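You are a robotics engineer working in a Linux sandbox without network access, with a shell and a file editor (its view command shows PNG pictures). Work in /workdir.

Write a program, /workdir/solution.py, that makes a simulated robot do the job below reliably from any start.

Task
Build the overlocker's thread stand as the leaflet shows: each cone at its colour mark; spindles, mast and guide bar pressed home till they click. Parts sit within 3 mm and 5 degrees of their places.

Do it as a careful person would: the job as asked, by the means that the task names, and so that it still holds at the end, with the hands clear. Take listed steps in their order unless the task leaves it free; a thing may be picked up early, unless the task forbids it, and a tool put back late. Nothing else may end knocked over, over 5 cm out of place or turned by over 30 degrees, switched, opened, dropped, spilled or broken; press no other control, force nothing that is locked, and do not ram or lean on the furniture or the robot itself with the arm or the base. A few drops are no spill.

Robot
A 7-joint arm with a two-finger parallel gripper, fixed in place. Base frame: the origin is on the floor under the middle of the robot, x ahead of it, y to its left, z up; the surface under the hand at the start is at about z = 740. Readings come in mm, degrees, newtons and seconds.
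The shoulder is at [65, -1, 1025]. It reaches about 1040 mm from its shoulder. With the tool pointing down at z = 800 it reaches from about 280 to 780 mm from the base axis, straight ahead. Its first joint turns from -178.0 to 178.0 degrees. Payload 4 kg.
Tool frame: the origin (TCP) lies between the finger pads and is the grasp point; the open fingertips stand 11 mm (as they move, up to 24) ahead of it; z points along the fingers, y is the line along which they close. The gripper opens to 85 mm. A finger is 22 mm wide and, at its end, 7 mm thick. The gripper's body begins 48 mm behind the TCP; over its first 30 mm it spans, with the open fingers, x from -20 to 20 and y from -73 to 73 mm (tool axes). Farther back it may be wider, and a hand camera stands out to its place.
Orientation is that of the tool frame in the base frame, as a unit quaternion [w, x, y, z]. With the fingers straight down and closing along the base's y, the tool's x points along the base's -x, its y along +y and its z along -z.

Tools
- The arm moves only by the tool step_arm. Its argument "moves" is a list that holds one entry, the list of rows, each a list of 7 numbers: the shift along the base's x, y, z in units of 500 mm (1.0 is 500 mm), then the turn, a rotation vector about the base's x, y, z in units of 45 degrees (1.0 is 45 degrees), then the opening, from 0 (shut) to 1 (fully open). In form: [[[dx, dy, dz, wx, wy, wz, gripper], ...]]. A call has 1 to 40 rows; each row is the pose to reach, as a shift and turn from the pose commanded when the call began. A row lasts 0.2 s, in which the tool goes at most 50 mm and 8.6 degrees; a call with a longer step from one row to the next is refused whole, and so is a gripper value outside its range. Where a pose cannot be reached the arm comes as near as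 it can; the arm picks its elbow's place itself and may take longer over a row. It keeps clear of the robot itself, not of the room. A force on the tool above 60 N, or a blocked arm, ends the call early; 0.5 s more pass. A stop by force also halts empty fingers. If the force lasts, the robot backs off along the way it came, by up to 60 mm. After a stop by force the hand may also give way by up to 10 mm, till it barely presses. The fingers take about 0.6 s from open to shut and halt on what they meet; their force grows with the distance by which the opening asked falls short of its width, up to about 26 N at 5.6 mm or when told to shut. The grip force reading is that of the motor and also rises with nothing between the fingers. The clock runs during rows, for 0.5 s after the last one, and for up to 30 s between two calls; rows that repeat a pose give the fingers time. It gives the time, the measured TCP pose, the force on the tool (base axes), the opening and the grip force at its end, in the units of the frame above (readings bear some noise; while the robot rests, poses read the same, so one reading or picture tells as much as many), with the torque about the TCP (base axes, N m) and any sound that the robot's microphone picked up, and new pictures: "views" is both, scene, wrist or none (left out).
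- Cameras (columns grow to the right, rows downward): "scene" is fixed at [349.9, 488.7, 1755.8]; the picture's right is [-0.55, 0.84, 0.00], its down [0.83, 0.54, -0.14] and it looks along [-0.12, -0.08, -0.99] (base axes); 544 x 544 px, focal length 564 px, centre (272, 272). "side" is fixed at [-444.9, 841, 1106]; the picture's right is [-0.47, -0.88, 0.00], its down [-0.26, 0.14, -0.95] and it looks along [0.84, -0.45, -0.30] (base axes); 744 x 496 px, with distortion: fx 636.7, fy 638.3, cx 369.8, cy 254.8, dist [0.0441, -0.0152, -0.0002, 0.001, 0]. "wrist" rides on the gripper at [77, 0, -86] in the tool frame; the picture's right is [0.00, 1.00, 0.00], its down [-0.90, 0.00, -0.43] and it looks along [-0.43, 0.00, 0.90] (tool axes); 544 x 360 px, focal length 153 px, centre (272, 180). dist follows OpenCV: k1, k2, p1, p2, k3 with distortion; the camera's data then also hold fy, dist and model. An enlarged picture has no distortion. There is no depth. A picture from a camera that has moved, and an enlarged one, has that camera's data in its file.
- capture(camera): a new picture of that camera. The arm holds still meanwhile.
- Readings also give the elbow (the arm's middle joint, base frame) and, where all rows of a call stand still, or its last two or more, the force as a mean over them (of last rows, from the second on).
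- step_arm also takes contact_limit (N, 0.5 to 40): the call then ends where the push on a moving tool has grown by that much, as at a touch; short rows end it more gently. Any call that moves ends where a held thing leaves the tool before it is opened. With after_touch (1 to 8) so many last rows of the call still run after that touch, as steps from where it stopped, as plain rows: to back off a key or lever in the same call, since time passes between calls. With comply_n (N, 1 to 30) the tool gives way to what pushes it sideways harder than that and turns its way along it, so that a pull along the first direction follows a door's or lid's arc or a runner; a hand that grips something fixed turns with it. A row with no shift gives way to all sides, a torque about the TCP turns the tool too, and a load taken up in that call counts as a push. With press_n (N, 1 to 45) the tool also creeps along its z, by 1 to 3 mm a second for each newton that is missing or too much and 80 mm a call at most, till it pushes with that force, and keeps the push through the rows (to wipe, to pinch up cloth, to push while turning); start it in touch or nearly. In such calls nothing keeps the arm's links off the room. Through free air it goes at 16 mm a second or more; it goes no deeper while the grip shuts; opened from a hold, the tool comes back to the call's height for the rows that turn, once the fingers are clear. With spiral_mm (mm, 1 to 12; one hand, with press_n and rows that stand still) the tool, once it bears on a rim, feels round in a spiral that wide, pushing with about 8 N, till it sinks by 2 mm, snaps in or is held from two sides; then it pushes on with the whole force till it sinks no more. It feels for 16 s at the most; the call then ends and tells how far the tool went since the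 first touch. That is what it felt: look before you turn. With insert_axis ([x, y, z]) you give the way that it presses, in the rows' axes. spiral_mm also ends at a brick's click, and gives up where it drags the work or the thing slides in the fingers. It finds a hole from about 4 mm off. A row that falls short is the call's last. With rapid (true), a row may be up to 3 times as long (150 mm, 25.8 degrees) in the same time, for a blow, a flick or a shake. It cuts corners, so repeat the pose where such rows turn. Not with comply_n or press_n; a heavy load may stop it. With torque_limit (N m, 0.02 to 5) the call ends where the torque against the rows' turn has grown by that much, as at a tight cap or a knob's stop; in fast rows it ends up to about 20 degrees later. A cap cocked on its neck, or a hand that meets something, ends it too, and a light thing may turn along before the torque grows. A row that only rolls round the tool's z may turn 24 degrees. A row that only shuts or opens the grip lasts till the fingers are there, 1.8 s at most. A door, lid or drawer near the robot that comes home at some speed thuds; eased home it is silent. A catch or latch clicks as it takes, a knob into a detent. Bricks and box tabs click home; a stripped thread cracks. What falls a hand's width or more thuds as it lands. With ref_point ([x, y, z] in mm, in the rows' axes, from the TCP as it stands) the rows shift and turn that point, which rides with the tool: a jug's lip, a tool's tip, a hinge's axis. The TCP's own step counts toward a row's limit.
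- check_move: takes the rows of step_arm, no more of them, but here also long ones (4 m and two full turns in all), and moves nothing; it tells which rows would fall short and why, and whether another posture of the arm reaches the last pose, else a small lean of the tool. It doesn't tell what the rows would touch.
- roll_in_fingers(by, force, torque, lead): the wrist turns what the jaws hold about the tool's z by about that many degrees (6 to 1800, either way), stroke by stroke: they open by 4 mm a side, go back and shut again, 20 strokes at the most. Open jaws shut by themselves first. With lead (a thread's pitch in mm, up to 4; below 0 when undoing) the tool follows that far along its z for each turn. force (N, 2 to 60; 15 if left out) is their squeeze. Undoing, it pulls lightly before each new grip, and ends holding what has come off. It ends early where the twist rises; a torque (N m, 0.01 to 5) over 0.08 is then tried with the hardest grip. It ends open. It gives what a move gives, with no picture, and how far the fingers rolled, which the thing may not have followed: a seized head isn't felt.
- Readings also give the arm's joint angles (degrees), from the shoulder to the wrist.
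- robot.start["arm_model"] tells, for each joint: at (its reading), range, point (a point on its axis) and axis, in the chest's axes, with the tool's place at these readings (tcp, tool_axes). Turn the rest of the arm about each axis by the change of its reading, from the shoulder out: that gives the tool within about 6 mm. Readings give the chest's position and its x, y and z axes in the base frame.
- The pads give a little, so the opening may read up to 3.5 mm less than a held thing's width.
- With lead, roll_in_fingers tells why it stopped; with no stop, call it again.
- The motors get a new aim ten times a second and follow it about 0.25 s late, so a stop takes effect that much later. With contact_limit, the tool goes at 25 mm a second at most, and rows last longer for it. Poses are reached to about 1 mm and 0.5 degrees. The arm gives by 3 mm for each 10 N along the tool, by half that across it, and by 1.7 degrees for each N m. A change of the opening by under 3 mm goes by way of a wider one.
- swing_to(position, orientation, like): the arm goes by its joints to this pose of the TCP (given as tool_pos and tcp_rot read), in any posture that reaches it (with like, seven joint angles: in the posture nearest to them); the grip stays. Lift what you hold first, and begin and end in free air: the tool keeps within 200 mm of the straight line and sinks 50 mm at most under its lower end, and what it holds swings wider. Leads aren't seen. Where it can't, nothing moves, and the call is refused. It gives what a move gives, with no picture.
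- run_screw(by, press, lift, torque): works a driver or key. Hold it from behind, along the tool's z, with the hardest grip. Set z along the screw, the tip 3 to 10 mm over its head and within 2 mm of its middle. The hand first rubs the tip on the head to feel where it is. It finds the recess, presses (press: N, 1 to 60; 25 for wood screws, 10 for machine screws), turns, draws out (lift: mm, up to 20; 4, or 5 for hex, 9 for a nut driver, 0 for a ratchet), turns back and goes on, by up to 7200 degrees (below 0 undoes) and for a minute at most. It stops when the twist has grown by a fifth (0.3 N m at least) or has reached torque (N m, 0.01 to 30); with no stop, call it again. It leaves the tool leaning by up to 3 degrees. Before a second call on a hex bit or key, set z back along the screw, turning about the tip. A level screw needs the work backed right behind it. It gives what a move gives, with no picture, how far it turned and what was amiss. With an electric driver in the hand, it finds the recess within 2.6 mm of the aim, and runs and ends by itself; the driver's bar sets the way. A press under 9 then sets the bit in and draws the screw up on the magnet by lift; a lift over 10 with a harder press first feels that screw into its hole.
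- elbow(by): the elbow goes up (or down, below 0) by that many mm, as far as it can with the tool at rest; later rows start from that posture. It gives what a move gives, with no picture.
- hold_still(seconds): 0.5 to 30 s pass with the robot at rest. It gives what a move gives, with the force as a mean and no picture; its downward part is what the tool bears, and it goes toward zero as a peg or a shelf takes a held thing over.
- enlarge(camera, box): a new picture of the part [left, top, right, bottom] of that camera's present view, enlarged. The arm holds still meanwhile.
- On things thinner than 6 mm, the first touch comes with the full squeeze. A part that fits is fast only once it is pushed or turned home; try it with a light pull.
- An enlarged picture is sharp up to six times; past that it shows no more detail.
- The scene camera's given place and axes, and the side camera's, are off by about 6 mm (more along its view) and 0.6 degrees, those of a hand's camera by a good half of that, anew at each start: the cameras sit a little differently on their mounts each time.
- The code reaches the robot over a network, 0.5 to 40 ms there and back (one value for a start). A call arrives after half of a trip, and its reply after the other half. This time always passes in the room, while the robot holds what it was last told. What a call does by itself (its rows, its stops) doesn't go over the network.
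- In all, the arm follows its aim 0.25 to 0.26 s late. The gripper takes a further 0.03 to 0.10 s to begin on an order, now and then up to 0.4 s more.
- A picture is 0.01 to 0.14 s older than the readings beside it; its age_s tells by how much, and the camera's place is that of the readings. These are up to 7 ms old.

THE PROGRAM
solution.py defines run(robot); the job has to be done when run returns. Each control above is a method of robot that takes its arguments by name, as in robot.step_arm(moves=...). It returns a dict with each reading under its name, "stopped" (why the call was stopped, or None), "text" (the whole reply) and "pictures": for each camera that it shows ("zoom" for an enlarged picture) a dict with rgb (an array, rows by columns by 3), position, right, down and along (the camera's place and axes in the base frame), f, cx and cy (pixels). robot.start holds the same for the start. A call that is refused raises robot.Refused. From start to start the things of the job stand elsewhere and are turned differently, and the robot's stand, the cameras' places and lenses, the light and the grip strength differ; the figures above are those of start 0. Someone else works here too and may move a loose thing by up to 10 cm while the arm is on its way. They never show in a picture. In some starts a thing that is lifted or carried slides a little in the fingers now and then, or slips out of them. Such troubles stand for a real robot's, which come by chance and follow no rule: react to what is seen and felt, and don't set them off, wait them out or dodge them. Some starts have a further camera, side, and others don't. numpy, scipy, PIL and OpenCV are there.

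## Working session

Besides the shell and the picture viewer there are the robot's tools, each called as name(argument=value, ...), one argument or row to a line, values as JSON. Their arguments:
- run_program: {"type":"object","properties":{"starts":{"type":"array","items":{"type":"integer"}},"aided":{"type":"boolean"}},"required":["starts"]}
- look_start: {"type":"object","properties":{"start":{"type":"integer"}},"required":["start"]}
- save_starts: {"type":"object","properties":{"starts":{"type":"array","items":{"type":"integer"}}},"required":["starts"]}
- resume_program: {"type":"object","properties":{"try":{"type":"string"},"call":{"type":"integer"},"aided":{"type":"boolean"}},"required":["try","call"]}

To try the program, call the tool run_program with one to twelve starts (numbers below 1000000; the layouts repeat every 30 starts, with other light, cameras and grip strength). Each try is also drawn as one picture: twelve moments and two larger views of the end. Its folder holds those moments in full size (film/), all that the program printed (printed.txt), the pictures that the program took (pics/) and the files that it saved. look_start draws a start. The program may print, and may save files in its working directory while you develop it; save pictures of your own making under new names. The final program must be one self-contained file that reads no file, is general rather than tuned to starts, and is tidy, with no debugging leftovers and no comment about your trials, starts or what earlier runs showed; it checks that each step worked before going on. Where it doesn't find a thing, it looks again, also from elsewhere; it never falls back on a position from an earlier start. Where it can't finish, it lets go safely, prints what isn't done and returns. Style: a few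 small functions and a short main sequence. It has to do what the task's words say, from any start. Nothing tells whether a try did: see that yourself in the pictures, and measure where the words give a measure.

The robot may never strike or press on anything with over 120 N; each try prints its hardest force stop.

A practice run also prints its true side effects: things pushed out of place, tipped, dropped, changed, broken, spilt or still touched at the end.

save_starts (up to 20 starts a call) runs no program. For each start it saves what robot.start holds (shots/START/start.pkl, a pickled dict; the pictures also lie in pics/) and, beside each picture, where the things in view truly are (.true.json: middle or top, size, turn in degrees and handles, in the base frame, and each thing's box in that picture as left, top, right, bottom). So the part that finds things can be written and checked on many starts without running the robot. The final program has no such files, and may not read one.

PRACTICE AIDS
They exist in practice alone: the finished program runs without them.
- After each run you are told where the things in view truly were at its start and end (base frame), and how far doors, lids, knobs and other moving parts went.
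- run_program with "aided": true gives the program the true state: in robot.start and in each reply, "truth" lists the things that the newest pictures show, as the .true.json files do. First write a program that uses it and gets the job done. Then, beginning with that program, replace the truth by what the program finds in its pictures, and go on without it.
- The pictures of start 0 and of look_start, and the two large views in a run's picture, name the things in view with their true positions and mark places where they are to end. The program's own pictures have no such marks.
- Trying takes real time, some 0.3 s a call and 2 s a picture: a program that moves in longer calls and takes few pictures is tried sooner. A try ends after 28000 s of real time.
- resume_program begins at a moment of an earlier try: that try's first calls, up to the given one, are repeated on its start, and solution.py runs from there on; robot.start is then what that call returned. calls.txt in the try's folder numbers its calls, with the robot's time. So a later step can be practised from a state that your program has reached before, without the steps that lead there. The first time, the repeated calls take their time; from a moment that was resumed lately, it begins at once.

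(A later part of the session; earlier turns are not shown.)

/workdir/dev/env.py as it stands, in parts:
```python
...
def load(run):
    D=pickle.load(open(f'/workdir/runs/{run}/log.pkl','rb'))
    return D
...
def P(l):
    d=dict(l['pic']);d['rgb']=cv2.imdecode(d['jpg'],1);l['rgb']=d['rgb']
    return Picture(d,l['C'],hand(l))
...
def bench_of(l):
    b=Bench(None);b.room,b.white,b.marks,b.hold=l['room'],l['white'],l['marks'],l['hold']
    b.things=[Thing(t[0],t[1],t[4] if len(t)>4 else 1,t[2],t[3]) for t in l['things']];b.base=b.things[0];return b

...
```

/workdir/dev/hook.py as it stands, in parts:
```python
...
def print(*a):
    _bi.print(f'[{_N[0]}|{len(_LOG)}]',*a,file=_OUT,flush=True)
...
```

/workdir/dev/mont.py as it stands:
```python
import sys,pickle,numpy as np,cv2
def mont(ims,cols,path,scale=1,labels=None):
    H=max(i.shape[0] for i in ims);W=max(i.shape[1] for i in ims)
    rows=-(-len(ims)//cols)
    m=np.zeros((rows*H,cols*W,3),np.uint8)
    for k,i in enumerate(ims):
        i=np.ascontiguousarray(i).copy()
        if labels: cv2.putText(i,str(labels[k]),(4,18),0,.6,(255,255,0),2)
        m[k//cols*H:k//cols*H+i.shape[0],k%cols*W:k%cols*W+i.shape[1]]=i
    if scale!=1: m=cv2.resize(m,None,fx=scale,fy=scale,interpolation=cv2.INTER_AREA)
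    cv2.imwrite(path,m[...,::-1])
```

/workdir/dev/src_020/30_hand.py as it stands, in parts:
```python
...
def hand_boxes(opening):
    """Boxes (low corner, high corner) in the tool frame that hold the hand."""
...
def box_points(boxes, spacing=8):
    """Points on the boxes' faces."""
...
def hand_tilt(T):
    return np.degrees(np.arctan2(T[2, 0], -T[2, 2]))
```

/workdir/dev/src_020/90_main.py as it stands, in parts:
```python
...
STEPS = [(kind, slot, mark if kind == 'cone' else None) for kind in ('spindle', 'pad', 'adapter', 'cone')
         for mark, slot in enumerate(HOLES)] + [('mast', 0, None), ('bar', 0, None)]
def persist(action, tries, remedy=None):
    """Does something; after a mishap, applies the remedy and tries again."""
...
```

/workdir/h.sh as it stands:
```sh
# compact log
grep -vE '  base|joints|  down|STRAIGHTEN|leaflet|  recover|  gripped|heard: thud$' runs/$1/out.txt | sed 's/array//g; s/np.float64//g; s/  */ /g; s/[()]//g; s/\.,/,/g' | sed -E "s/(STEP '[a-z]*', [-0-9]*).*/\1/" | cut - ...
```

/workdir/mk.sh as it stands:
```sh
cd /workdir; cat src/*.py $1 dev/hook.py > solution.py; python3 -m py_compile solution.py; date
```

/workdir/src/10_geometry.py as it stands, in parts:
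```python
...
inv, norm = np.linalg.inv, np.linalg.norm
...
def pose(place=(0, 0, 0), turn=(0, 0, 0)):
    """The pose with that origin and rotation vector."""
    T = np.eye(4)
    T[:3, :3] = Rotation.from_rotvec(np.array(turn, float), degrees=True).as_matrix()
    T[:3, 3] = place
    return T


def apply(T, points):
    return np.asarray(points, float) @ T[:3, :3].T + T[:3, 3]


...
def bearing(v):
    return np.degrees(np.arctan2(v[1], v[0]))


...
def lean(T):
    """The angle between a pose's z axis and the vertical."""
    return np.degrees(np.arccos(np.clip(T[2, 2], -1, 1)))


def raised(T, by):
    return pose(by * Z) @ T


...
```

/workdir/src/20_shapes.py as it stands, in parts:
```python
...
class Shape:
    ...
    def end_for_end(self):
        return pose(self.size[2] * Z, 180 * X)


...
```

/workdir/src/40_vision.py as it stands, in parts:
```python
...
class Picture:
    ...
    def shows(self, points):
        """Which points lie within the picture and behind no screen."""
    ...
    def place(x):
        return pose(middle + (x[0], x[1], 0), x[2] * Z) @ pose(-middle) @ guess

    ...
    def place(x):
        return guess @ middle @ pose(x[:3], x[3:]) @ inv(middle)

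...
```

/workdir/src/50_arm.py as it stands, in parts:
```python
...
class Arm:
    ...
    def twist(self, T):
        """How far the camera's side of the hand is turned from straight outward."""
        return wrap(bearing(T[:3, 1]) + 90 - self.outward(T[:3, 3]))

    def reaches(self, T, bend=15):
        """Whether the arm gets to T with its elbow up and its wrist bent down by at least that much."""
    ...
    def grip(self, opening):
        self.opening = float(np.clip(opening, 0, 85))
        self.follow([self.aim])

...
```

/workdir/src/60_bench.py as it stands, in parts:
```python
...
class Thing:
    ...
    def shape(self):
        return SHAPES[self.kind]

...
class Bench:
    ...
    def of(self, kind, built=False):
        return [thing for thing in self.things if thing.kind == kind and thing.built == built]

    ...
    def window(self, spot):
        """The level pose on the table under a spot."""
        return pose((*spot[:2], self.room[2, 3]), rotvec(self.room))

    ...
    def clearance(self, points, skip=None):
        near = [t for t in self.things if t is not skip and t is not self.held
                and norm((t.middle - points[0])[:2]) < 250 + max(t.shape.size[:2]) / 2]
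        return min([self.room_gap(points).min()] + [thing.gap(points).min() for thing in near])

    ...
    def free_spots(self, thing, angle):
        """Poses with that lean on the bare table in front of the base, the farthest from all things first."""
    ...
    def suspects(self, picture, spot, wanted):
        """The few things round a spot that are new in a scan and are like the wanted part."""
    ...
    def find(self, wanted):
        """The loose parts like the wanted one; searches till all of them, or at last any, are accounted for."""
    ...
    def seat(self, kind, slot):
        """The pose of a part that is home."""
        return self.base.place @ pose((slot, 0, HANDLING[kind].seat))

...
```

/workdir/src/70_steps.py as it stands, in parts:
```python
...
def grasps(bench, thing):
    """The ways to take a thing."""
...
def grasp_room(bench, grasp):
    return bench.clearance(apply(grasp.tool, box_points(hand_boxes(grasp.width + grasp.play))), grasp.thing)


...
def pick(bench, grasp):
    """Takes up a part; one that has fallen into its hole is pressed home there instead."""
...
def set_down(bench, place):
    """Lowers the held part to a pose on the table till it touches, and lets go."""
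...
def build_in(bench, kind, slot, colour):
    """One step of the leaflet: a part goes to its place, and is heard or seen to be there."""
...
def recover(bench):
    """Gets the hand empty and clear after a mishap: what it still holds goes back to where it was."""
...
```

```bash
cd /workdir; cat > dev/t14.py <<'E'
from env import *
import os
part=int(sys.argv[1]);exec(sys.argv[2] if len(sys.argv)>2 else '')
import builtins;say=builtins.print;print=lambda *a:None
n=0;ranks=[];nf=0;t0=time.time()
for run in ('018_start4','018_start7','019_start4','019_start7','020_start10','020_start11','021_start12','022_start14','022_start15'):
    L=load(run)['log'];seen={}
    for i,l in enumerate(L):
        if l['tag']!='scan' or not l['things'] or not l['truth']: continue
        tr=[np.array(t['centre'],float) for t in l['truth'] if t['name']=='spindle' and t['tilt']>45 and t['centre'][2]>735]
        if not tr: continue
        p=P(l);b=bench_of(l);c=p.camera;B=b.base.place
        ray=c[:3,:3]@np.r_[((272,180)-p.centre)/p.f,1];spot=c[:3,3]+ray*(b.room[2,3]-c[2,3])/ray[2]
        b.things=[t for t in b.things if t.kind!='spindle' or t.built or lean(t.place)<10]
        tr=[t for t in tr if (abs(apply(inv(b.window(spot)),t)[:2])<150).all() and p.shows(t[None])[0]]
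        if not tr: continue
        key=tuple((tr[0]/8).round());seen[key]=seen.get(key,0)+1
        if seen[key]>4: continue
        n+=1
        if n%2!=part: continue
        F=b.suspects(p,spot,Thing('spindle',b.seat('spindle',124)))
        for t in tr:
            r=[(k,round(f.quality,2)) for k,f in enumerate(F) if norm(f.middle-t)<22]
            ranks.append(r[0][0] if r else 9)
            if not r or r[0][0]: say(run[1:3]+run[9:],i,apply(inv(B),t).round(),r,[(apply(inv(B),f.middle).round(),round(f.quality,2)) for f in F])
        nf+=sum(all(norm(f.middle-t)>22 for t in tr) for f in F)
say('ranks',np.bincount(ranks,minlength=10),'false',nf,'t',round(time.time()-t0))
E
cat > dev/two.sh <<'E'
cd /workdir/dev; s=$1; shift
(OMP_NUM_THREADS=1 timeout 560 python3 $s 0 "$@" > /tmp/a0 2>&1 & OMP_NUM_THREADS=1 timeout 560 python3 $s 1 "$@" > /tmp/a1 2>&1; wait); cat /tmp/a0 /tmp/a1 | sed 's/np.float64//g; s/np.int64//g; s/array//g; s/  */ /g; s/[()]//g;s/\.,/,/g' | cut -c1-170
E
sh dev/two.sh t14.py
```

```text
 suspects [[ 7, -90, 4.], 87, 0.58, [ 9, -100, 27.], 87, 0.49]
2010 49 [ 58. -117. 5.] [] [[ 7, -90, 4.], 0.58, [ 9, -100, 27.], 0.49]
 suspects [[ 46, -107, 4.], 90, 0.54]
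 suspects [[ 221, -233, 16.], 89, 0.69, [127, -38, 28.], 84, 0.57, [159, -12, 28.], 90, 0.56]
 suspects [[ 211, -244, 6.], 90, 0.63, [ 234, -274, 3.], 89, 0.43, [ 368, -311, 6.], 91, 0.42]
 suspects [[-17, -93, 6.], 89, 0.52, [ -87, -178, 28.], 87, 0.43]
 suspects [[-152, -11, 36.], 76, 0.59, [-156, -50, 5.], 89, 0.53, [-32, -39, 28.], 91, 0.51]
2215 12 [-156. -48. 5.] [1, 0.53] [[-152, -11, 36.], 0.59, [-156, -50, 5.], 0.53, [-32, -39, 28.], 0.51]
 suspects [[-354, 89, 5.], 86, 0.62, [-157, -47, 6.], 94, 0.54]
2215 30 [-156. -48. 5.] [1, 0.54] [[-354, 89, 5.], 0.62, [-157, -47, 6.], 0.54]
 suspects [[ 48, -103, 6.], 90, 0.76, [ 36, -34, 27.], 90, 0.45]
 suspects [[-226, -208, 3.], 90, 0.77, [-384, -99, 5.], 91, 0.41]
 suspects [[-241, -174, 4.], 90, 0.58, [-383, -69, 5.], 89, 0.48]
 suspects [[-245, -175, 16.], 90, 0.64, [-384, -69, 5.], 88, 0.48]
ranks [8 2 0 0 0 0 0 0 0 1] false 14 t 68
 suspects [[ 58, -115, 7.], 88, 0.56, [136, -14, 29.], 88, 0.43]
 suspects [[ 6, -90, 4.], 88, 0.53, [ 9, -100, 27.], 87, 0.48, [ 210, -259, 5.], 88, 0.42]
2010 58 [ 58. -117. 5.] [] [[ 6, -90, 4.], 0.53, [ 9, -100, 27.], 0.48, [ 210, -259, 5.], 0.42]
 suspects [[-125, -40, 16.], 89, 0.64, [-275, -117, 5.], 93, 0.58, [-341, -36, 5.], 90, 0.5]
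2011 19 [-275. -118. 5.] [1, 0.58] [[-125, -40, 16.], 0.64, [-275, -117, 5.], 0.58, [-341, -36, 5.], 0.5]
 suspects [[ 211, -245, 6.], 90, 0.63, [ 369, -311, 6.], 90, 0.44]
 suspects [[ 211, -245, 6.], 90, 0.6, [ 368, -313, 4.], 95, 0.49, [ 138, -367, 5.], 89, 0.45]
 suspects [[-196, -113, 5.], 90, 0.52]
 suspects [[-156, -50, 4.], 92, 0.57, [-384, -68, 4.], 87, 0.54]
 suspects [[-354, 93, 4.], 89, 0.55, [-159, -46, 6.], 89, 0.49]
2215 41 [-156. -48. 5.] [1, 0.49] [[-354, 93, 4.], 0.55, [-159, -46, 6.], 0.49]
 suspects [[-226, -207, 6.], 90, 0.75, [-382, -97, 5.], 88, 0.47, [ -95, -172, 16.], 91, 0.43]
 suspects [[-352, -67, 4.], 90, 0.54, [-121, -110, 16.], 88, 0.41]
2215 84 [-241. -173. 5.] [] [[-352, -67, 4.], 0.54, [-121, -110, 16.], 0.41]
 suspects [[-351, -70, 4.], 90, 0.52]
2215 102 [-241. -173. 5.] [] [[-351, -70, 4.], 0.52]
ranks [6 2 0 0 0 0 0 0 0 3] false 16 t 70
```

```bash
cd /workdir; sed -i "s/^import builtins;say=builtins.print;print=lambda \*a:None/import builtins,env;say=builtins.print;env.print=lambda *a:None/; s/^part=int(sys.argv\[1\]);exec(sys.argv\[2\] if len(sys.argv)>2 else '')/import env;part=int(sys.argv[1]);exec(sys.argv[2] if len(sys.argv)>2 else '',env.__dict__)/" dev/t14.py
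for r in 2.5 1.2; do echo reach $r; sh dev/two.sh t14.py "f0=fit_free
def fit_free(p,s,g,spread=8,reach=5): return f0(p,s,g,spread,min(reach,$r))"; done
```

```text
reach 2.5
2010 49 [ 58. -117. 5.] [] [[ 7, -90, 4.], 0.58, [ 9, -101, 27.], 0.52]
2011 111 [ 216. -233. 5.] [] [[ 136, -160, 5.], 0.72, [159, -12, 28.], 0.56, [127, -38, 28.], 0.55]
2215 30 [-156. -48. 5.] [] [[-354, 89, 5.], 0.6]
2215 91 [-241. -173. 5.] [1, 0.47] [[-383, -69, 5.], 0.52, [-239, -176, 5.], 0.47, [-126, -46, 16.], 0.43]
ranks [7 1 0 0 0 0 0 0 0 3] false 15 t 66
2010 58 [ 58. -117. 5.] [] [[ 0, -77, 7.], 0.54, [ 9, -100, 27.], 0.48]
2011 19 [-275. -118. 5.] [1, 0.57] [[-125, -40, 16.], 0.64, [-275, -117, 5.], 0.57, [-341, -36, 5.], 0.49]
2215 41 [-156. -48. 5.] [] [[-354, 93, 4.], 0.55, [-166, -43, 28.], 0.48]
2215 84 [-241. -173. 5.] [1, 0.48] [[-352, -67, 4.], 0.54, [-240, -174, 5.], 0.48]
2215 102 [-241. -173. 5.] [] [[-351, -70, 4.], 0.52]
ranks [6 2 0 0 0 0 0 0 0 3] false 16 t 69
reach 1.2
2010 49 [ 58. -117. 5.] [] [[ 7, -90, 4.], 0.58, [ 9, -101, 27.], 0.49, [ -72, -181, 5.], 0.41]
2011 111 [ 216. -233. 5.] [] [[ 136, -160, 5.], 0.72, [127, -38, 28.], 0.57, [159, -12, 28.], 0.56]
2215 30 [-156. -48. 5.] [] [[-354, 89, 5.], 0.6]
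2215 91 [-241. -173. 5.] [1, 0.47] [[-383, -69, 5.], 0.51, [-239, -176, 5.], 0.47]
ranks [7 1 0 0 0 0 0 0 0 3] false 14 t 67
2010 58 [ 58. -117. 5.] [] [[ 6, -90, 4.], 0.53, [ 9, -100, 27.], 0.48]
2011 19 [-275. -118. 5.] [1, 0.57] [[-125, -40, 16.], 0.62, [-275, -117, 5.], 0.57, [-341, -36, 5.], 0.48]
2215 41 [-156. -48. 5.] [2, 0.41] [[-354, 93, 4.], 0.55, [-166, -43, 28.], 0.48, [-161, -45, 5.], 0.41]
ranks [8 1 1 0 0 0 0 0 0 1] false 14 t 66
```

```bash
cd /workdir; cat > dev/e4.py <<'E'
LIMIT=600
def prepare(b,left):
    global seat
    arm=b.arm
    def tell(kind): print('   truth',[(apply(inv(b.base.place),q['centre']).round(),q['tilt']) for q in arm.robot.last.get('truth') or [] if kind in q['name']])
    def go(i,n=5):
        try: persist(lambda:build_in(b,*STEPS[i]),n,lambda:recover(b))
        except Trouble as e: print('GAVE UP',e);recover(b)
        tell(STEPS[i][0])
    s0=seat
    def dropping(bench,goal):
        global seat
        seat=s0;arm.grip(arm.width+10);print('DROP');arm.grip(0)
    seat=dropping;go(0)
    try:
        t=b.of('spindle')[0]
        g=max((g for g in grasps(b,t) if round(hand_tilt(g.tool))==45 and arm.reaches(g.tool) and abs(arm.twist(g.tool))<70),key=lambda g:min(6,grasp_room(b,g))-g.dislike/10)
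        global aim_at
        a0=aim_at;aim_at=lambda *a:None
        pick(b,g);aim_at=a0
        opts=[]
        for s in b.free_spots(t,90):
            for turn in range(0,360,15):
                T=raised(s,6)@pose(turn=turn*Z)@inv(b.hold)
                if abs(T[2,1])<.1 and -50<hand_tilt(T)<0 and arm.reaches(T) and arm.reaches(raised(T,180)): opts.append((b.clearance(apply(T,box_points(hand_boxes(17)))),len(opts),s,turn))
        c,_,s,turn=max(opts)
        print('LAY',c,apply(inv(b.base.place),s[:3,3]),bearing((inv(b.base.place)@s)[:3,2]))
        set_down(b,s@pose(turn=turn*Z));t.astray=True;t.quality=0
        t=[o for o in b.find(Thing('spindle',b.seat('spindle',124))) if o.astray][0]
        if t.place[:3,2]@s[:3,2]>0: t.place=t.place@t.shape.end_for_end()
        print('BELIEF',bearing((inv(b.base.place)@t.place)[:3,2]))
        r0=b.find;b.find=lambda w:[o for o in r0(w) if o.astray] or r0(w)
        go(3);del b.find
    except Trouble as e:
        print('GAVE UP',e);recover(b)
    seat=dropping;go(16)
    return []
E
sh mk.sh dev/e4.py
```

```text
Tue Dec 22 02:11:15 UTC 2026
```

run_program(
  starts=[16,17],
  aided=true,
)

```text
start 16: the program ran to its end; ended at 549 s after 235 calls; force stops 0; side effects: none; picture: runs/023_start16/film.png
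truly, at the start (base frame, mm): thread stand base middle [412.0, 615.0, 752.0], turned -46.0 degrees; felt pad middle [39.0, 690.0, 744.0], turned 35.0 degrees; cone adapter middle [247.0, 656.0, 757.0], turned -118.0 degrees; yellow thread cone middle [569.0, 357.0, 794.0], turned 126.0 degrees; felt pad middle [126.0, 599.0, 744.0], turned -41.0 degrees; cone adapter middle [311.0, 565.0, 757.0], turned -143.0 degrees; red thread cone middle [190.0, 845.0, 794.0], turned -100.0 degrees; felt pad middle [111.0, 794.0, 744.0], turned 148.0 degrees; cone adapter middle [517.0, 426.0, 757.0], turned -46.0 degrees; black thread cone middle [215.0, 756.0, 794.0], turned 136.0 degrees; felt pad middle [181.0, 685.0, 744.0], turned 141.0 degrees; cone adapter middle [363.0, 532.0, 757.0], turned 156.0 degrees; white thread cone middle [594.0, 449.0, 794.0], turned 97.0 degrees; spindle middle [415.0, 329.0, 781.0], turned 135.0 degrees; spindle middle [449.0, 363.0, 781.0], turned 135.0 degrees; spindle middle [449.0, 295.0, 781.0], turned 135.0 degrees
truly, at the end (base frame, mm): thread stand base middle [412.0, 615.0, 752.0], turned -46.0 degrees; felt pad middle [39.0, 690.0, 744.0], turned 35.0 degrees; cone adapter middle [247.0, 656.0, 757.0], turned -118.0 degrees; yellow thread cone middle [569.0, 357.0, 794.0], turned 126.0 degrees; felt pad middle [126.0, 599.0, 744.0], turned -41.0 degrees; cone adapter middle [311.0, 565.0, 757.0], turned -143.0 degrees; red thread cone middle [190.0, 845.0, 794.0], turned -100.0 degrees; felt pad middle [111.0, 794.0, 744.0], turned 148.0 degrees; cone adapter middle [517.0, 426.0, 757.0], turned -46.0 degrees; black thread cone middle [215.0, 756.0, 794.0], turned 136.0 degrees; felt pad middle [181.0, 685.0, 744.0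], turned 141.0 degrees; cone adapter middle [363.0, 532.0, 757.0], turned 156.0 degrees; white thread cone middle [594.0, 449.0, 794.0], turned 97.0 degrees; spindle middle [325.0, 704.0, 789.0], turned 143.0 degrees; spindle middle [499.0, 527.0, 789.0], turned -121.0 degrees; spindle middle [449.0, 295.0, 781.0], turned 135.0 degrees

start 17: the program ran to its end; ended at 128 s after 60 calls; force stops 0; side effects: none; picture: runs/023_start17/film.png
truly, at the start (base frame, mm): thread stand base middle [333.0, 533.0, 752.0], turned -47.0 degrees; felt pad middle [-28.0, 622.0, 744.0], turned -150.0 degrees; cone adapter middle [214.0, 533.0, 757.0], turned -54.0 degrees; yellow thread cone middle [433.0, 314.0, 794.0], turned 173.0 degrees; felt pad middle [49.0, 553.0, 744.0], turned 88.0 degrees; cone adapter middle [317.0, 410.0, 757.0], turned -52.0 degrees; red thread cone middle [63.0, 718.0, 794.0], turned 159.0 degrees; felt pad middle [168.0, 727.0, 744.0], turned -138.0 degrees; cone adapter middle [641.0, 415.0, 757.0], turned -168.0 degrees; black thread cone middle [190.0, 815.0, 794.0], turned 142.0 degrees; felt pad middle [126.0, 640.0, 744.0], turned 113.0 degrees; cone adapter middle [375.0, 363.0, 757.0], turned -3.0 degrees; white thread cone middle [484.0, 384.0, 794.0], turned 118.0 degrees; spindle middle [344.0, 258.0, 781.0], turned 135.0 degrees; spindle middle [378.0, 292.0, 781.0], turned 135.0 degrees; spindle middle [378.0, 224.0, 781.0], turned 135.0 degrees
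truly, at the end (base frame, mm): thread stand base middle [333.0, 532.0, 752.0], turned -47.0 degrees; felt pad middle [-28.0, 622.0, 744.0], turned -150.0 degrees; cone adapter middle [214.0, 533.0, 757.0], turned -54.0 degrees; yellow thread cone middle [433.0, 314.0, 794.0], turned 173.0 degrees; felt pad middle [49.0, 553.0, 744.0], turned 88.0 degrees; cone adapter middle [317.0, 410.0, 757.0], turned -52.0 degrees; red thread cone middle [63.0, 718.0, 794.0], turned 159.0 degrees; felt pad middle [168.0, 727.0, 744.0], turned -138.0 degrees; cone adapter middle [641.0, 415.0, 757.0], turned -168.0 degrees; black thread cone middle [190.0, 815.0, 794.0], turned 142.0 degrees; felt pad middle [126.0, 640.0, 744.0], turned 113.0 degrees; cone adapter middle [375.0, 363.0, 757.0], turned -3.0 degrees; white thread cone middle [484.0, 384.0, 794.0], turned 118.0 degrees; spindle middle [344.0, 258.0, 781.0], turned 135.0 degrees; spindle middle [248.0, 623.0, 789.0], turned 168.0 degrees; spindle middle [378.0, 224.0, 781.0], turned 135.0 degrees
CRASH n
    left = prepare(bench, left)  #dbg
  File "solution.py", line 1529, in prepare
    g=max((g for g in grasps(b,t) if round(hand_tilt(g.tool))==45 and arm.reaches(g.tool) and abs(arm.twist(g.tool))<70),key=lambda g:min(6,grasp_room(b,g))-g.dislike/10)
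ValueError: max() iterable argument is empty
```

```bash
cd /workdir; ls; wc -l src/*.py; sh h.sh 023_start16 | head -150
```

```text
__pycache__
dev
g.sh
h.sh
lay.py
mk.sh
pics
runs
shots
solution.py
src
start0
   68 src/10_geometry.py
   96 src/20_shapes.py
   40 src/30_hand.py
  181 src/40_vision.py
  113 src/50_arm.py
  512 src/60_bench.py
  448 src/70_steps.py
   54 src/90_main.py
 1512 total
[29|10] STEP 'spindle', -124
[29|10] pick spindle [ 207.84 -196.61 41. ] tilt 15 twist 0 w 10 14 room 12
[33|12] aim spindle 0.8 [-0.45 -0.51 0. ]
[46|14] hold [-1.37 -0.31 1.27] [0.02 0.57 0.01] 0.76 0.81 10.0 
[52|15] DROP
[55|16] hold [-1.79 0.44 11.24] [ 0.24 -0.27 0.07] 0.51 0.83 10.1 SLID
[61|17] !! step_arm heard: snap
[64|17] truth [[-124, 1, 49.], 0, [ 207, -147, 41.], 0, [ 256, -194, 41.], 0]
[64|17] pick spindle [ 207.59 -148.59 41. ] tilt 45 twist -61 w 10 14 room 22
[76|18] LAY -16.476730291299873 [-156.74 -138.66 4.92] 0.641471184960709
[78|18] set down spindle 11.515689010155256
[85|19] suspects [[-122, -137, 6.], 90, 0.55]
[91|22] examine [-122.1 -138.85 5.98] 90.7 3 0.62 True
[91|22] resting 0.6 1.0 [-122.03 -138.57 4.92] 1.5
[93|23] suspects [[-122, -138, 5.], 90, 0.52, [ -58, -228, 17.], 88, 0.44]
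[101|27] suspects [[-122, -139, 4.], 91, 0.57, [-378, -45, 5.], 90, 0.53, [-408, -76, 4.], 89, 0.45]
[107|30] examine [-410.88 -33.86 8.38] 84.3 -178 0.46 True
[107|30] resting 0.43 0.98 [-410.76 -32.98 4.92] 7.1
[115|34] suspects [[-122, -134, 4.], 92, 0.57]
[117|35] suspects [[-380, 61, 5.], 88, 0.54, [-410, 30, 5.], 89, 0.44]
[135|41] examine [-382.96 30.69 13.23] 78.7 91 0.49 True
[135|41] resting 0.41 1.0 [-382.71 30.77 4.92] 15.6
[139|42] suspects [[132, -43, 26.], 91, 0.66, [ 379, -185, 7.], 85, 0.53]
[149|45] examine [125.92 -39.39 23.86] 90.0 180 0.43 True
[149|45] resting 0.38 1.0 [125.27 -38.37 28.92] 5.1
[159|49] suspects [[136, 37, 28.], 89, 0.4]
[167|52] BELIEF -177.56778641712
[167|52] STEP 'spindle', 124
[167|52] pick spindle [-122.03 -138.57 4.92] tilt -20 twist 60 w 10 14 room 5
[171|54] aim spindle 0.86 [-0.22 -0.57 0. ]
[184|56] hold [-0.59 -0.26 -0.36] [-0.16 0.06 -0.52] 0.77 0.77 9.7 
[190|57] !! step_arm heard: snap
[193|57] truth [[-124, -0, 49.], 0, [125, 1, 49.], 180, [ 256, -196, 41.], 0]
[193|57] STEP 'mast', 0
[193|57] pick mast [ -6.28 -235.46 5. ] tilt -30 twist 56 w 14.0 14 room 6
[197|59] aim mast 0.83 [0.63 0.18 0. ]
[210|61] hold [ 0.11 -0.65 -0.32] [-0.01 0.02 -0.13] 0.84 0.84 14.3 
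[216|62] DROP
[219|63] hold [-12.17 0. 8.75] [ 0.21 -0.14 0.38] 0.5 0.91 14.2 SLID
[228|64] !! step_arm heard: snap
[228|64] press 3 [-0.46 2.27 11.77] [ 0.6 -1.5 4.4]
[231|64] truth []
[235|65] seat [ 0.58 0.32 -0.12] 0.2 0.92
[235|65] The thread stand is built.
```

```bash
cd /workdir; cat src/10_geometry.py src/20_shapes.py src/30_hand.py src/40_vision.py
```

```text
"""Builds the overlocker's thread stand: spindles, felt pads, adapters, cones, mast, guide bar.

Lengths are in mm, angles in degrees, poses are 4 x 4 matrices in the robot's base frame.
Parts are found by matching the edges of their shapes in the hand camera's pictures.
"""
import contextlib
import copy
import itertools
from dataclasses import dataclass

import cv2
import numpy as np
from scipy import fft, ndimage
from scipy.spatial.transform import Rotation

TABLE = 740
X, Y, Z = np.eye(3)
inv, norm = np.linalg.inv, np.linalg.norm


class Trouble(Exception):
    """A step did not work out."""


# ---------------------------------------------------------------- geometry

def pose(place=(0, 0, 0), turn=(0, 0, 0)):
    """The pose with that origin and rotation vector."""
    T = np.eye(4)
    T[:3, :3] = Rotation.from_rotvec(np.array(turn, float), degrees=True).as_matrix()
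    T[:3, 3] = place
    return T


def apply(T, points):
    return np.asarray(points, float) @ T[:3, :3].T + T[:3, 3]


def rotvec(T):
    return Rotation.from_matrix(T[:3, :3]).as_rotvec(degrees=True)


def bearing(v):
    return np.degrees(np.arctan2(v[1], v[0]))


def wrap(angle):
    return (angle + 180) % 360 - 180


def unit(v):
    return v / np.maximum(norm(v, axis=-1, keepdims=True), 1e-9)


def lean(T):
    """The angle between a pose's z axis and the vertical."""
    return np.degrees(np.arccos(np.clip(T[2, 2], -1, 1)))


def raised(T, by):
    return pose(by * Z) @ T


def tipped(place, toward, angle):
    """The pose whose z axis leans by that angle toward a bearing, with its x axis level."""
    return pose(place, (toward - 90) * Z) @ pose(turn=-angle * X)


# ---------------------------------------------------------------- shapes
# An edge is a row of (point, tangent, normal of one face, normal of the other face).

def circle(r, z, faces=((0, 1), (0, 1)), x=0, y=0):
    """A level rim; its faces' normals are given as (outward, upward)."""
    a = np.linspace(0, 2 * np.pi, int(20 + 1.5 * r), endpoint=False)
    out = np.c_[np.cos(a), np.sin(a), 0 * a]
    return np.stack([out * r + (x, y, z), np.cross(Z, out)] + [out * s + Z * u for s, u in faces], 1)


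def line(a, b, faces=(Z, Z), spacing=8):
    a, b = np.array(a, float), np.array(b, float)
    count = int(6 + norm(b - a) / spacing)
    return np.array([[a + (b - a) * t, unit(b - a), *faces] for t in (np.arange(count) + 1) / (count + 1)])


def rectangle(w, d, z, x=0, y=0, normal=Z):
    corners = [(x + i * w / 2, y + j * d / 2, z) for i, j in ((-1, -1), (1, -1), (1, 1), (-1, 1))]
    return np.vstack([line(corners[k - 1], corners[k], (normal, normal)) for k in range(4)])


def cuboid(w, d, h, spacing=8):
    size, edges = np.array([w, d, h]) / 2, []
    for (a, b, c), i, j in itertools.product(((X, Y, Z), (Y, Z, X), (Z, X, Y)), (-1, 1), (-1, 1)):
        middle = (i * b + j * c) * size + h / 2 * Z
        edges.append(line(middle - a * size, middle + a * size, (i * b, j * c), spacing))
    return np.vstack(edges)


class Shape:
    """A part in its own frame: origin in the middle of its foot, z up as it stands when built in."""

    def __init__(self, size, edges, flanks=()):
        self.size, self.edges, self.round = np.array(size, float), np.vstack(edges), len(flanks) > 0
        self.flanks = np.array([(r0 + (r1 - r0) * t, z0 + (z1 - z0) * t, (r1 - r0) / (z1 - z0), side)
                                for r0, z0, r1, z1 in flanks for side in (-1, 1)
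                                for t in np.linspace(0.1, 0.9, int(3 + (z1 - z0) / 4))]).reshape(-1, 4)

    def outline(self, eye):
        """Points and tangents of the edges and silhouettes that face an eye in the part's frame."""
        points, tangents = self.edges[:, 0], self.edges[:, 1]
        facing = (np.einsum('nkj,nj->nk', self.edges[:, 2:], unit(eye - points)) > 0.03).any(1)
        r, z, slope, side = self.flanks.T
        cos = (r + slope * (eye[2] - z)) / max(norm(eye[:2]), 1e-6)
        a = np.arctan2(eye[1], eye[0]) + side * np.arccos(np.clip(cos, -1, 1))
        out, seen = np.c_[np.cos(a), np.sin(a), 0 * a], abs(cos) < 0.9
        return (np.vstack([points[facing], (out * r[:, None] + Z * z[:, None])[seen]]),
                np.vstack([tangents[facing], unit(out * slope[:, None] + Z)[seen]]))

    def corners(self):
        return np.array(list(itertools.product((-0.5, 0.5), (-0.5, 0.5), (0, 1)))) * self.size

    def skin(self):
        """Points all over its surface."""
        if not self.round:
            return box_points([self.corners()[[0, -1]]])
        return np.vstack([self.edges[:, 0]] + [circle(r, z)[::3, 0] for r, z, *_ in self.flanks[::2]])

    def bottom(self, place):
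        return apply(place, self.skin())[:, 2].min()

    def rest(self, angle):
        """The pose in which it rests on the level with its top tipped by that angle toward y."""
        place = tipped((0, 0, 0), 90, angle)
        return raised(place, -self.bottom(place))

    def end_for_end(self):
        return pose(self.size[2] * Z, 180 * X)


TOP, SIDE, FOOT, UNDER = ((0, 1), (1, 0)), ((1, 0), (1, 0)), ((0, -1), (1, 0)), ((0, -1), (0, -1))
HOLES = (-124, -50, 50, 124)
BASE_TOP, MARK_Y = 24, -34.2
SHAPES = {
    'base': Shape((320, 80, BASE_TOP),
                  [rectangle(320, 80, BASE_TOP), rectangle(14.4, 10.4, BASE_TOP)]
                  + [circle(5.2, BASE_TOP, x=x) for x in HOLES]
                  + [rectangle(40, 10, BASE_TOP + 0.3, x, MARK_Y) for x in HOLES]),
    'leaflet': Shape((427, 3, 298), [line(a, b, (-Y, -Y)) for a, b in itertools.pairwise(
        ((-213.5, 0, 298), (-213.5, 0, 0), (213.5, 0, 0), (213.5, 0, 298)))]),
    'block': Shape((80, 80, 22), [rectangle(80, 80, 22)]
                   + [circle(6, 22, x=x, y=y) for x in (-24, 24) for y in (-24, 24)]),
    'spindle': Shape((10, 10, 74), [circle(4.05, 73.7, TOP), circle(4.9, 0.3, SIDE), circle(4.05, 0.3, UNDER)],
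                     [(5, 1, 5, 70)]),
    'pad': Shape((54, 54, 8), [circle(27, 8, TOP), circle(27, 0, FOOT), circle(6, 7)], [(27, 0, 27, 8)]),
    'adapter': Shape((38, 38, 34),
                     [circle(12.5, 34, TOP), circle(5.5, 34), circle(19, 0, FOOT), circle(5.5, 0, UNDER)],
                     [(19, 0, 19, 13), (19, 13, 12.5, 34)]),
    'cone': Shape((52, 52, 108), [circle(12.3, 108, TOP), circle(6.9, 108), circle(19.6, 98, SIDE),
                                  circle(25, 0, FOOT)], [(26, 10, 19.5, 97)]),
    'mast': Shape((14, 10, 250), [cuboid(14, 10, 250, spacing=40)]),
    'bar': Shape((280, 18, 20), [cuboid(280, 18, 10), rectangle(32, 18, 19.5)]
                 + [circle(6.3, 10.3, x=x) for x in HOLES]),
}


# ---------------------------------------------------------------- the hand's form

def fingertip(opening):
    """How far the fingertips stand ahead of the TCP."""
    return np.interp(opening, (0, 15, 38, 54, 70, 85), (24, 24.2, 22.9, 20.3, 15.8, 10.6))


def hand_boxes(opening):
    """Boxes (low corner, high corner) in the tool frame that hold the hand."""
    h, tip = opening / 2, fingertip(opening)
    finger = np.array([((-11, h, tip - 38), (11, h + 7.5, tip)),
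                       ((-8, h, tip - 38), (8, h + 14, tip - 7)),
                       ((-19, h, tip - 50), (19, h + 24, tip - 37)),
                       ((-19, 0.7 * h, tip - 62), (19, h + 32, tip - 46)),
                       ((-19, 0.4 * h, -55), (19, h / 2 + 50, tip - 60))])
    body = [((-20, -30, -95), (20, 30, -48)), ((-20, -70, -95), (20, 70, -55)), ((-38, -38, -142), (38, 38, -86)),
            ((-58, -20, -112), (-30, 20, -68)), ((-42, -42, -330), (42, 42, -142)),
            ((38, -46, -162), (92, 46, -138)), ((66, -16, -112), (103, 16, -72))]
    return np.vstack([finger, np.sort(finger * (1, -1, 1), axis=1), body])


def box_points(boxes, spacing=8):
    """Points on the boxes' faces."""
    points = []
    for low, high in boxes:
        grid = np.array(list(itertools.product(*(np.linspace(a, b, int((b - a) / spacing) + 2)
                                                 for a, b in zip(low, high)))))
        points.append(grid[((grid == low) | (grid == high)).any(1)])
    return np.vstack(points)


def hand_pose(place, heading, tilt):
    """The closing axis level, the camera's side toward heading, the fingers tilted that way from straight down."""
    return pose(place, heading * Z) @ pose(turn=180 * X) @ pose(turn=tilt * Y)


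def hand_tilt(T):
    return np.degrees(np.arctan2(T[2, 0], -T[2, 2]))


# ---------------------------------------------------------------- pictures

def camera_pose(data):
    T = np.eye(4)
    T[:3, :3] = Rotation.from_matrix(np.array([data['right'], data['down'], data['along']]).T).as_matrix()
    T[:3, 3] = data['position']
    return T


class Picture:
    """A picture with its camera's pose; screens are boxes (pose, low corner, high corner) that hide things."""

    def __init__(self, data, correction=np.eye(4), screens=()):
        self.given = camera_pose(data)
        self.camera = self.given @ correction
        self.f, self.centre = data['f'], np.array([data['cx'], data['cy']])
        self.screens = list(screens)
        self.rgb = cv2.GaussianBlur(np.asarray(data['rgb'], np.float32), (0, 0), 0.8)
        self.slopes = np.gradient(self.rgb, axis=(1, 0))
        self.heeded = np.ones(self.rgb.shape[:2], np.float32)

    def project(self, points, camera=None):
        local = apply(inv(self.camera if camera is None else camera), points)
        return local[..., :2] / np.maximum(local[..., 2:], 1) * self.f + self.centre

    def read(self, image, pixels):
        pixels = np.atleast_2d(pixels - 0.5).astype(np.float32)
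        return cv2.remap(image, pixels[..., 0], pixels[..., 1], cv2.INTER_LINEAR, borderMode=cv2.BORDER_REPLICATE)

    def shows(self, points):
        """Which points lie within the picture and behind no screen."""
        pixels = self.project(points)
        shown = ((pixels > 3) & (pixels < np.array(self.rgb.shape[1::-1]) - 3)).all(-1)
        for place, low, high in self.screens:
            eye = apply(inv(place), self.camera[:3, 3])
            rays = apply(inv(place), points) - eye + 1e-6
            a, b = (low - eye) / rays, (high - eye) / rays
            shown &= np.minimum(a, b).max(-1).clip(0) > np.maximum(a, b).min(-1).clip(None, 1)
        return shown

    def overlook(self, shape, place):
        """From now on, the edges of this known shape aren't taken for those of anything else."""
        points, tangents = shape.outline(apply(inv(place), self.camera[:3, 3]))
        strokes = self.project(apply(place, np.stack([points - 4 * tangents, points + 4 * tangents], 1)))
        cv2.polylines(self.heeded, list(strokes.astype(np.int32)), False, 0, 4)
        self.slopes = [slope * self.heeded[..., None] for slope in self.slopes]

    def colour(self, points):
        """The median colour at those of the points that it shows."""
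        points = points[self.shows(points)]
        return np.median(self.read(self.rgb, self.project(points)[None])[0], 0) if len(points) else np.full(3, np.nan)

    def pixel_size(self, point):
        return apply(inv(self.camera), point)[2] / self.f

    def edges_near(self, pixels, normals, reach):
        """For each pixel, how far along its normal the best edge lies, and whether there is one."""
        steps = np.arange(-int(2 * reach) - 1, int(2 * reach) + 2) / 2
        grid = pixels[:, None] + steps[:, None] * normals[:, None]
        gx, gy = (self.read(slope, grid) for slope in self.slopes)
        nx, ny = normals.T[:, :, None, None]
        across, along = norm(gx * nx + gy * ny, axis=2), norm(gx * ny - gy * nx, axis=2)
        before, here, after = across[:, :-2], across[:, 1:-1], across[:, 2:]
        floor = 1.2 + 0.012 * norm(self.read(self.rgb, grid), axis=2)
        good = (here >= before) & (here >= after) & (across > np.maximum(floor, 1.8 * along))[:, 1:-1]
        best = np.argmax(good * np.sqrt(here) / (1 + (steps[1:-1] / reach) ** 2), axis=1)
        before, here, after, good = (v[np.arange(len(best)), best] for v in (before, here, after, good))
        return steps[best + 1] + 0.25 * (after - before) / np.maximum(2 * here - before - after, 1e-6) * good, good


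def fit(pictures, shape, model, spread, reach):
    """Moves a shape till its outline lies on the pictures' edges.

    model(x, picture) gives the camera's and the shape's pose; x starts at 0, and spread is how far each
    entry may be off. Returns x, the share of the shown outline that met an edge, and the share shown.
    """
    x, spread = np.zeros(len(spread)), np.array(spread, float)
    for width in (reach, reach, reach / 2, reach / 2, reach / 4, 0, 0, 0):
        rows, gaps, tolerances, shown, total = [], [], [], 0, 0
        for picture in pictures:
            def pixels(values, points):
                camera, place = model(values, picture)
                return picture.project(apply(place, points), camera)

            camera, place = model(x, picture)
            points, tangents = shape.outline(apply(inv(place), camera[:3, 3]))
            seen = picture.shows(apply(picture.camera @ inv(camera) @ place, points))
            shown, total, points, tangents = shown + seen.sum(), total + len(seen), points[seen], tangents[seen]
            if not seen.any():
                continue
            at, size = pixels(x, points), picture.pixel_size(apply(place, points.mean(0)))
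            normals = unit(pixels(x, points + 0.1 * tangents) - at)[:, ::-1] * (1, -1)
            gap, good = picture.edges_near(at, normals, max(width / size, 0.6 / size, 2))
            slopes = [((pixels(x + 0.01 * step, points) - at) * normals).sum(1) * 100 for step in np.eye(len(x))]
            rows.append(np.array(slopes).T[good])
            gaps.append(gap[good])
            tolerances.append(np.full(good.sum(), max(0.4 * width / size, 0.25 / size, 0.6)))
        if sum(map(len, gaps)) < 8:
            return x, 0.0, shown / total
        rows, gaps, tolerances, change = np.vstack(rows), np.hstack(gaps), np.hstack(tolerances), 0 * x
        for _ in range(5):
            weights = 0.3 / (1 + ((gaps - rows @ change) / tolerances) ** 2) ** 2
            change = np.linalg.solve(rows.T * weights @ rows + np.diag(spread ** -2),
                                     rows.T * weights @ gaps - x / spread ** 2)
        x = x + change
    return x, np.sum(abs(gaps - rows @ change) < 2 * tolerances) / shown, shown / total


def fit_resting(pictures, shape, guess, reach=4):
    """Refines the pose of a thing that can only shift and turn on the level."""
    middle = apply(guess, shape.size[2] / 2 * Z)

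    def place(x):
        return pose(middle + (x[0], x[1], 0), x[2] * Z) @ pose(-middle) @ guess

    turn = 1e-3 if shape.round and lean(guess) % 179 < 1 else 5
    x, quality, shown = fit(pictures, shape, lambda x, p: (p.camera, place(x)), (10, 10, turn), reach)
    return place(x), quality, shown


def fit_free(pictures, shape, guess, spread=8, reach=5):
    """Refines the pose of a thing that may also be raised or lean; the quality is less if much of it is hidden."""
    middle = pose(shape.size[2] / 2 * Z)

    def place(x):
        return guess @ middle @ pose(x[:3], x[3:]) @ inv(middle)

    spreads = [spread] * 5 + [1e-3 if shape.round else spread]
    x, quality, shown = fit(pictures, shape, lambda x, p: (p.camera, place(x)), spreads, reach)
    return place(x), quality * min(1, shown + 0.2)


def polish(pictures, shape, place):
    """The best of many free fits started round a pose, since glints and shadows can trap a single one."""
    middle, best = pose(shape.size[2] / 2 * Z), (place, 0)
    for x in np.random.default_rng(0).uniform(-1, 1, (80, 6)) * (3, 3, 9, 6, 4, 0):
        attempt = fit_free(pictures, shape, best[0] @ middle @ pose(x[:3], x[3:]) @ inv(middle), reach=3)
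        best = max(best, attempt, key=lambda found: found[1])
    return best


def level_outline(shape, place, eye, level, depth):
    """The outline's points within that depth of a level, and their directions, as an eye sees them on the level."""
    points, tangents = shape.outline(apply(inv(place), eye))
    rays, tangents = apply(place, points) - eye, tangents @ place[:3, :3].T
    tangents = (tangents - rays * tangents[:, 2:] / rays[:, 2:]) @ (1, 1j, 0)
    keep = (abs(eye[2] + rays[:, 2] - level) < depth) & (abs(tangents) > 0.5)
    return (eye + rays * (level - eye[2]) / rays[:, 2:])[keep, :2], tangents[keep] / abs(tangents[keep])


def propose(picture, shape, rest, level, window, half, angles, count):
    """The likeliest poses of a shape in a window, by correlating edge directions on one level.

    window is a level pose on the table, half its half size, rest the shape's pose relative to the table.
    Over a wide window the view changes too much for any edges but those near the level.
    """
    eye, depth = (3000 * Z, 12) if max(half) > 60 else (apply(inv(window), picture.camera[:3, 3]), np.inf)
    cell = max(1.3, picture.pixel_size(window[:3, 3]))
    xs, ys = (np.arange(-h, h, cell) for h in np.add(half, max(shape.size) / 2))
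    grid = apply(window, np.stack([*np.meshgrid(xs, ys), np.full((len(ys), len(xs)), level)], -1))
    flat = cv2.GaussianBlur(np.log(picture.read(picture.rgb, picture.project(grid)) + 15), (0, 0), 0.8)
    gy, gx = np.gradient(flat, axis=(0, 1))
    shown = picture.shows(grid[::4, ::4]).repeat(4, 0).repeat(4, 1)[:len(ys), :len(xs)]
    field = ((gx + 1j * gy) ** 2).sum(2) / ((gx ** 2 + gy ** 2).sum(2) + 0.002) * shown
    field *= picture.read(picture.heeded, picture.project(grid))
    size = [fft.next_fast_len(n) for n in field.shape]
    spectrum, scores = fft.fft2(field.astype(np.complex64), size), np.full(field.shape, -1.0)
    turns, middle = np.zeros(field.shape), pose(-apply(rest, shape.size[2] / 2 * Z) * (1, 1, 0)) @ rest
    for angle in angles:
        points, directions = level_outline(shape, pose(turn=angle * Z) @ middle, eye, level, depth)
        kernel, (columns, rows) = np.zeros(size, np.complex64), np.round(points / cell).astype(int).T
        np.add.at(kernel, (rows % size[0], columns % size[1]), -directions ** 2 / len(points))
        score = fft.ifft2(spectrum * np.conj(fft.fft2(kernel))).real[:len(ys), :len(xs)]
        turns[score > scores] = angle
        scores = np.maximum(scores, score)
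    scores *= np.outer(abs(ys) <= half[1], abs(xs) <= half[0])
    rows, columns = np.nonzero((scores == ndimage.maximum_filter(scores, int(14 / cell))) & (scores > 0.25))
    return [window @ pose((xs[columns[k]], ys[rows[k]], 0), turns[rows[k], columns[k]] * Z) @ middle
            for k in np.argsort(-scores[rows, columns])[:count]]
```

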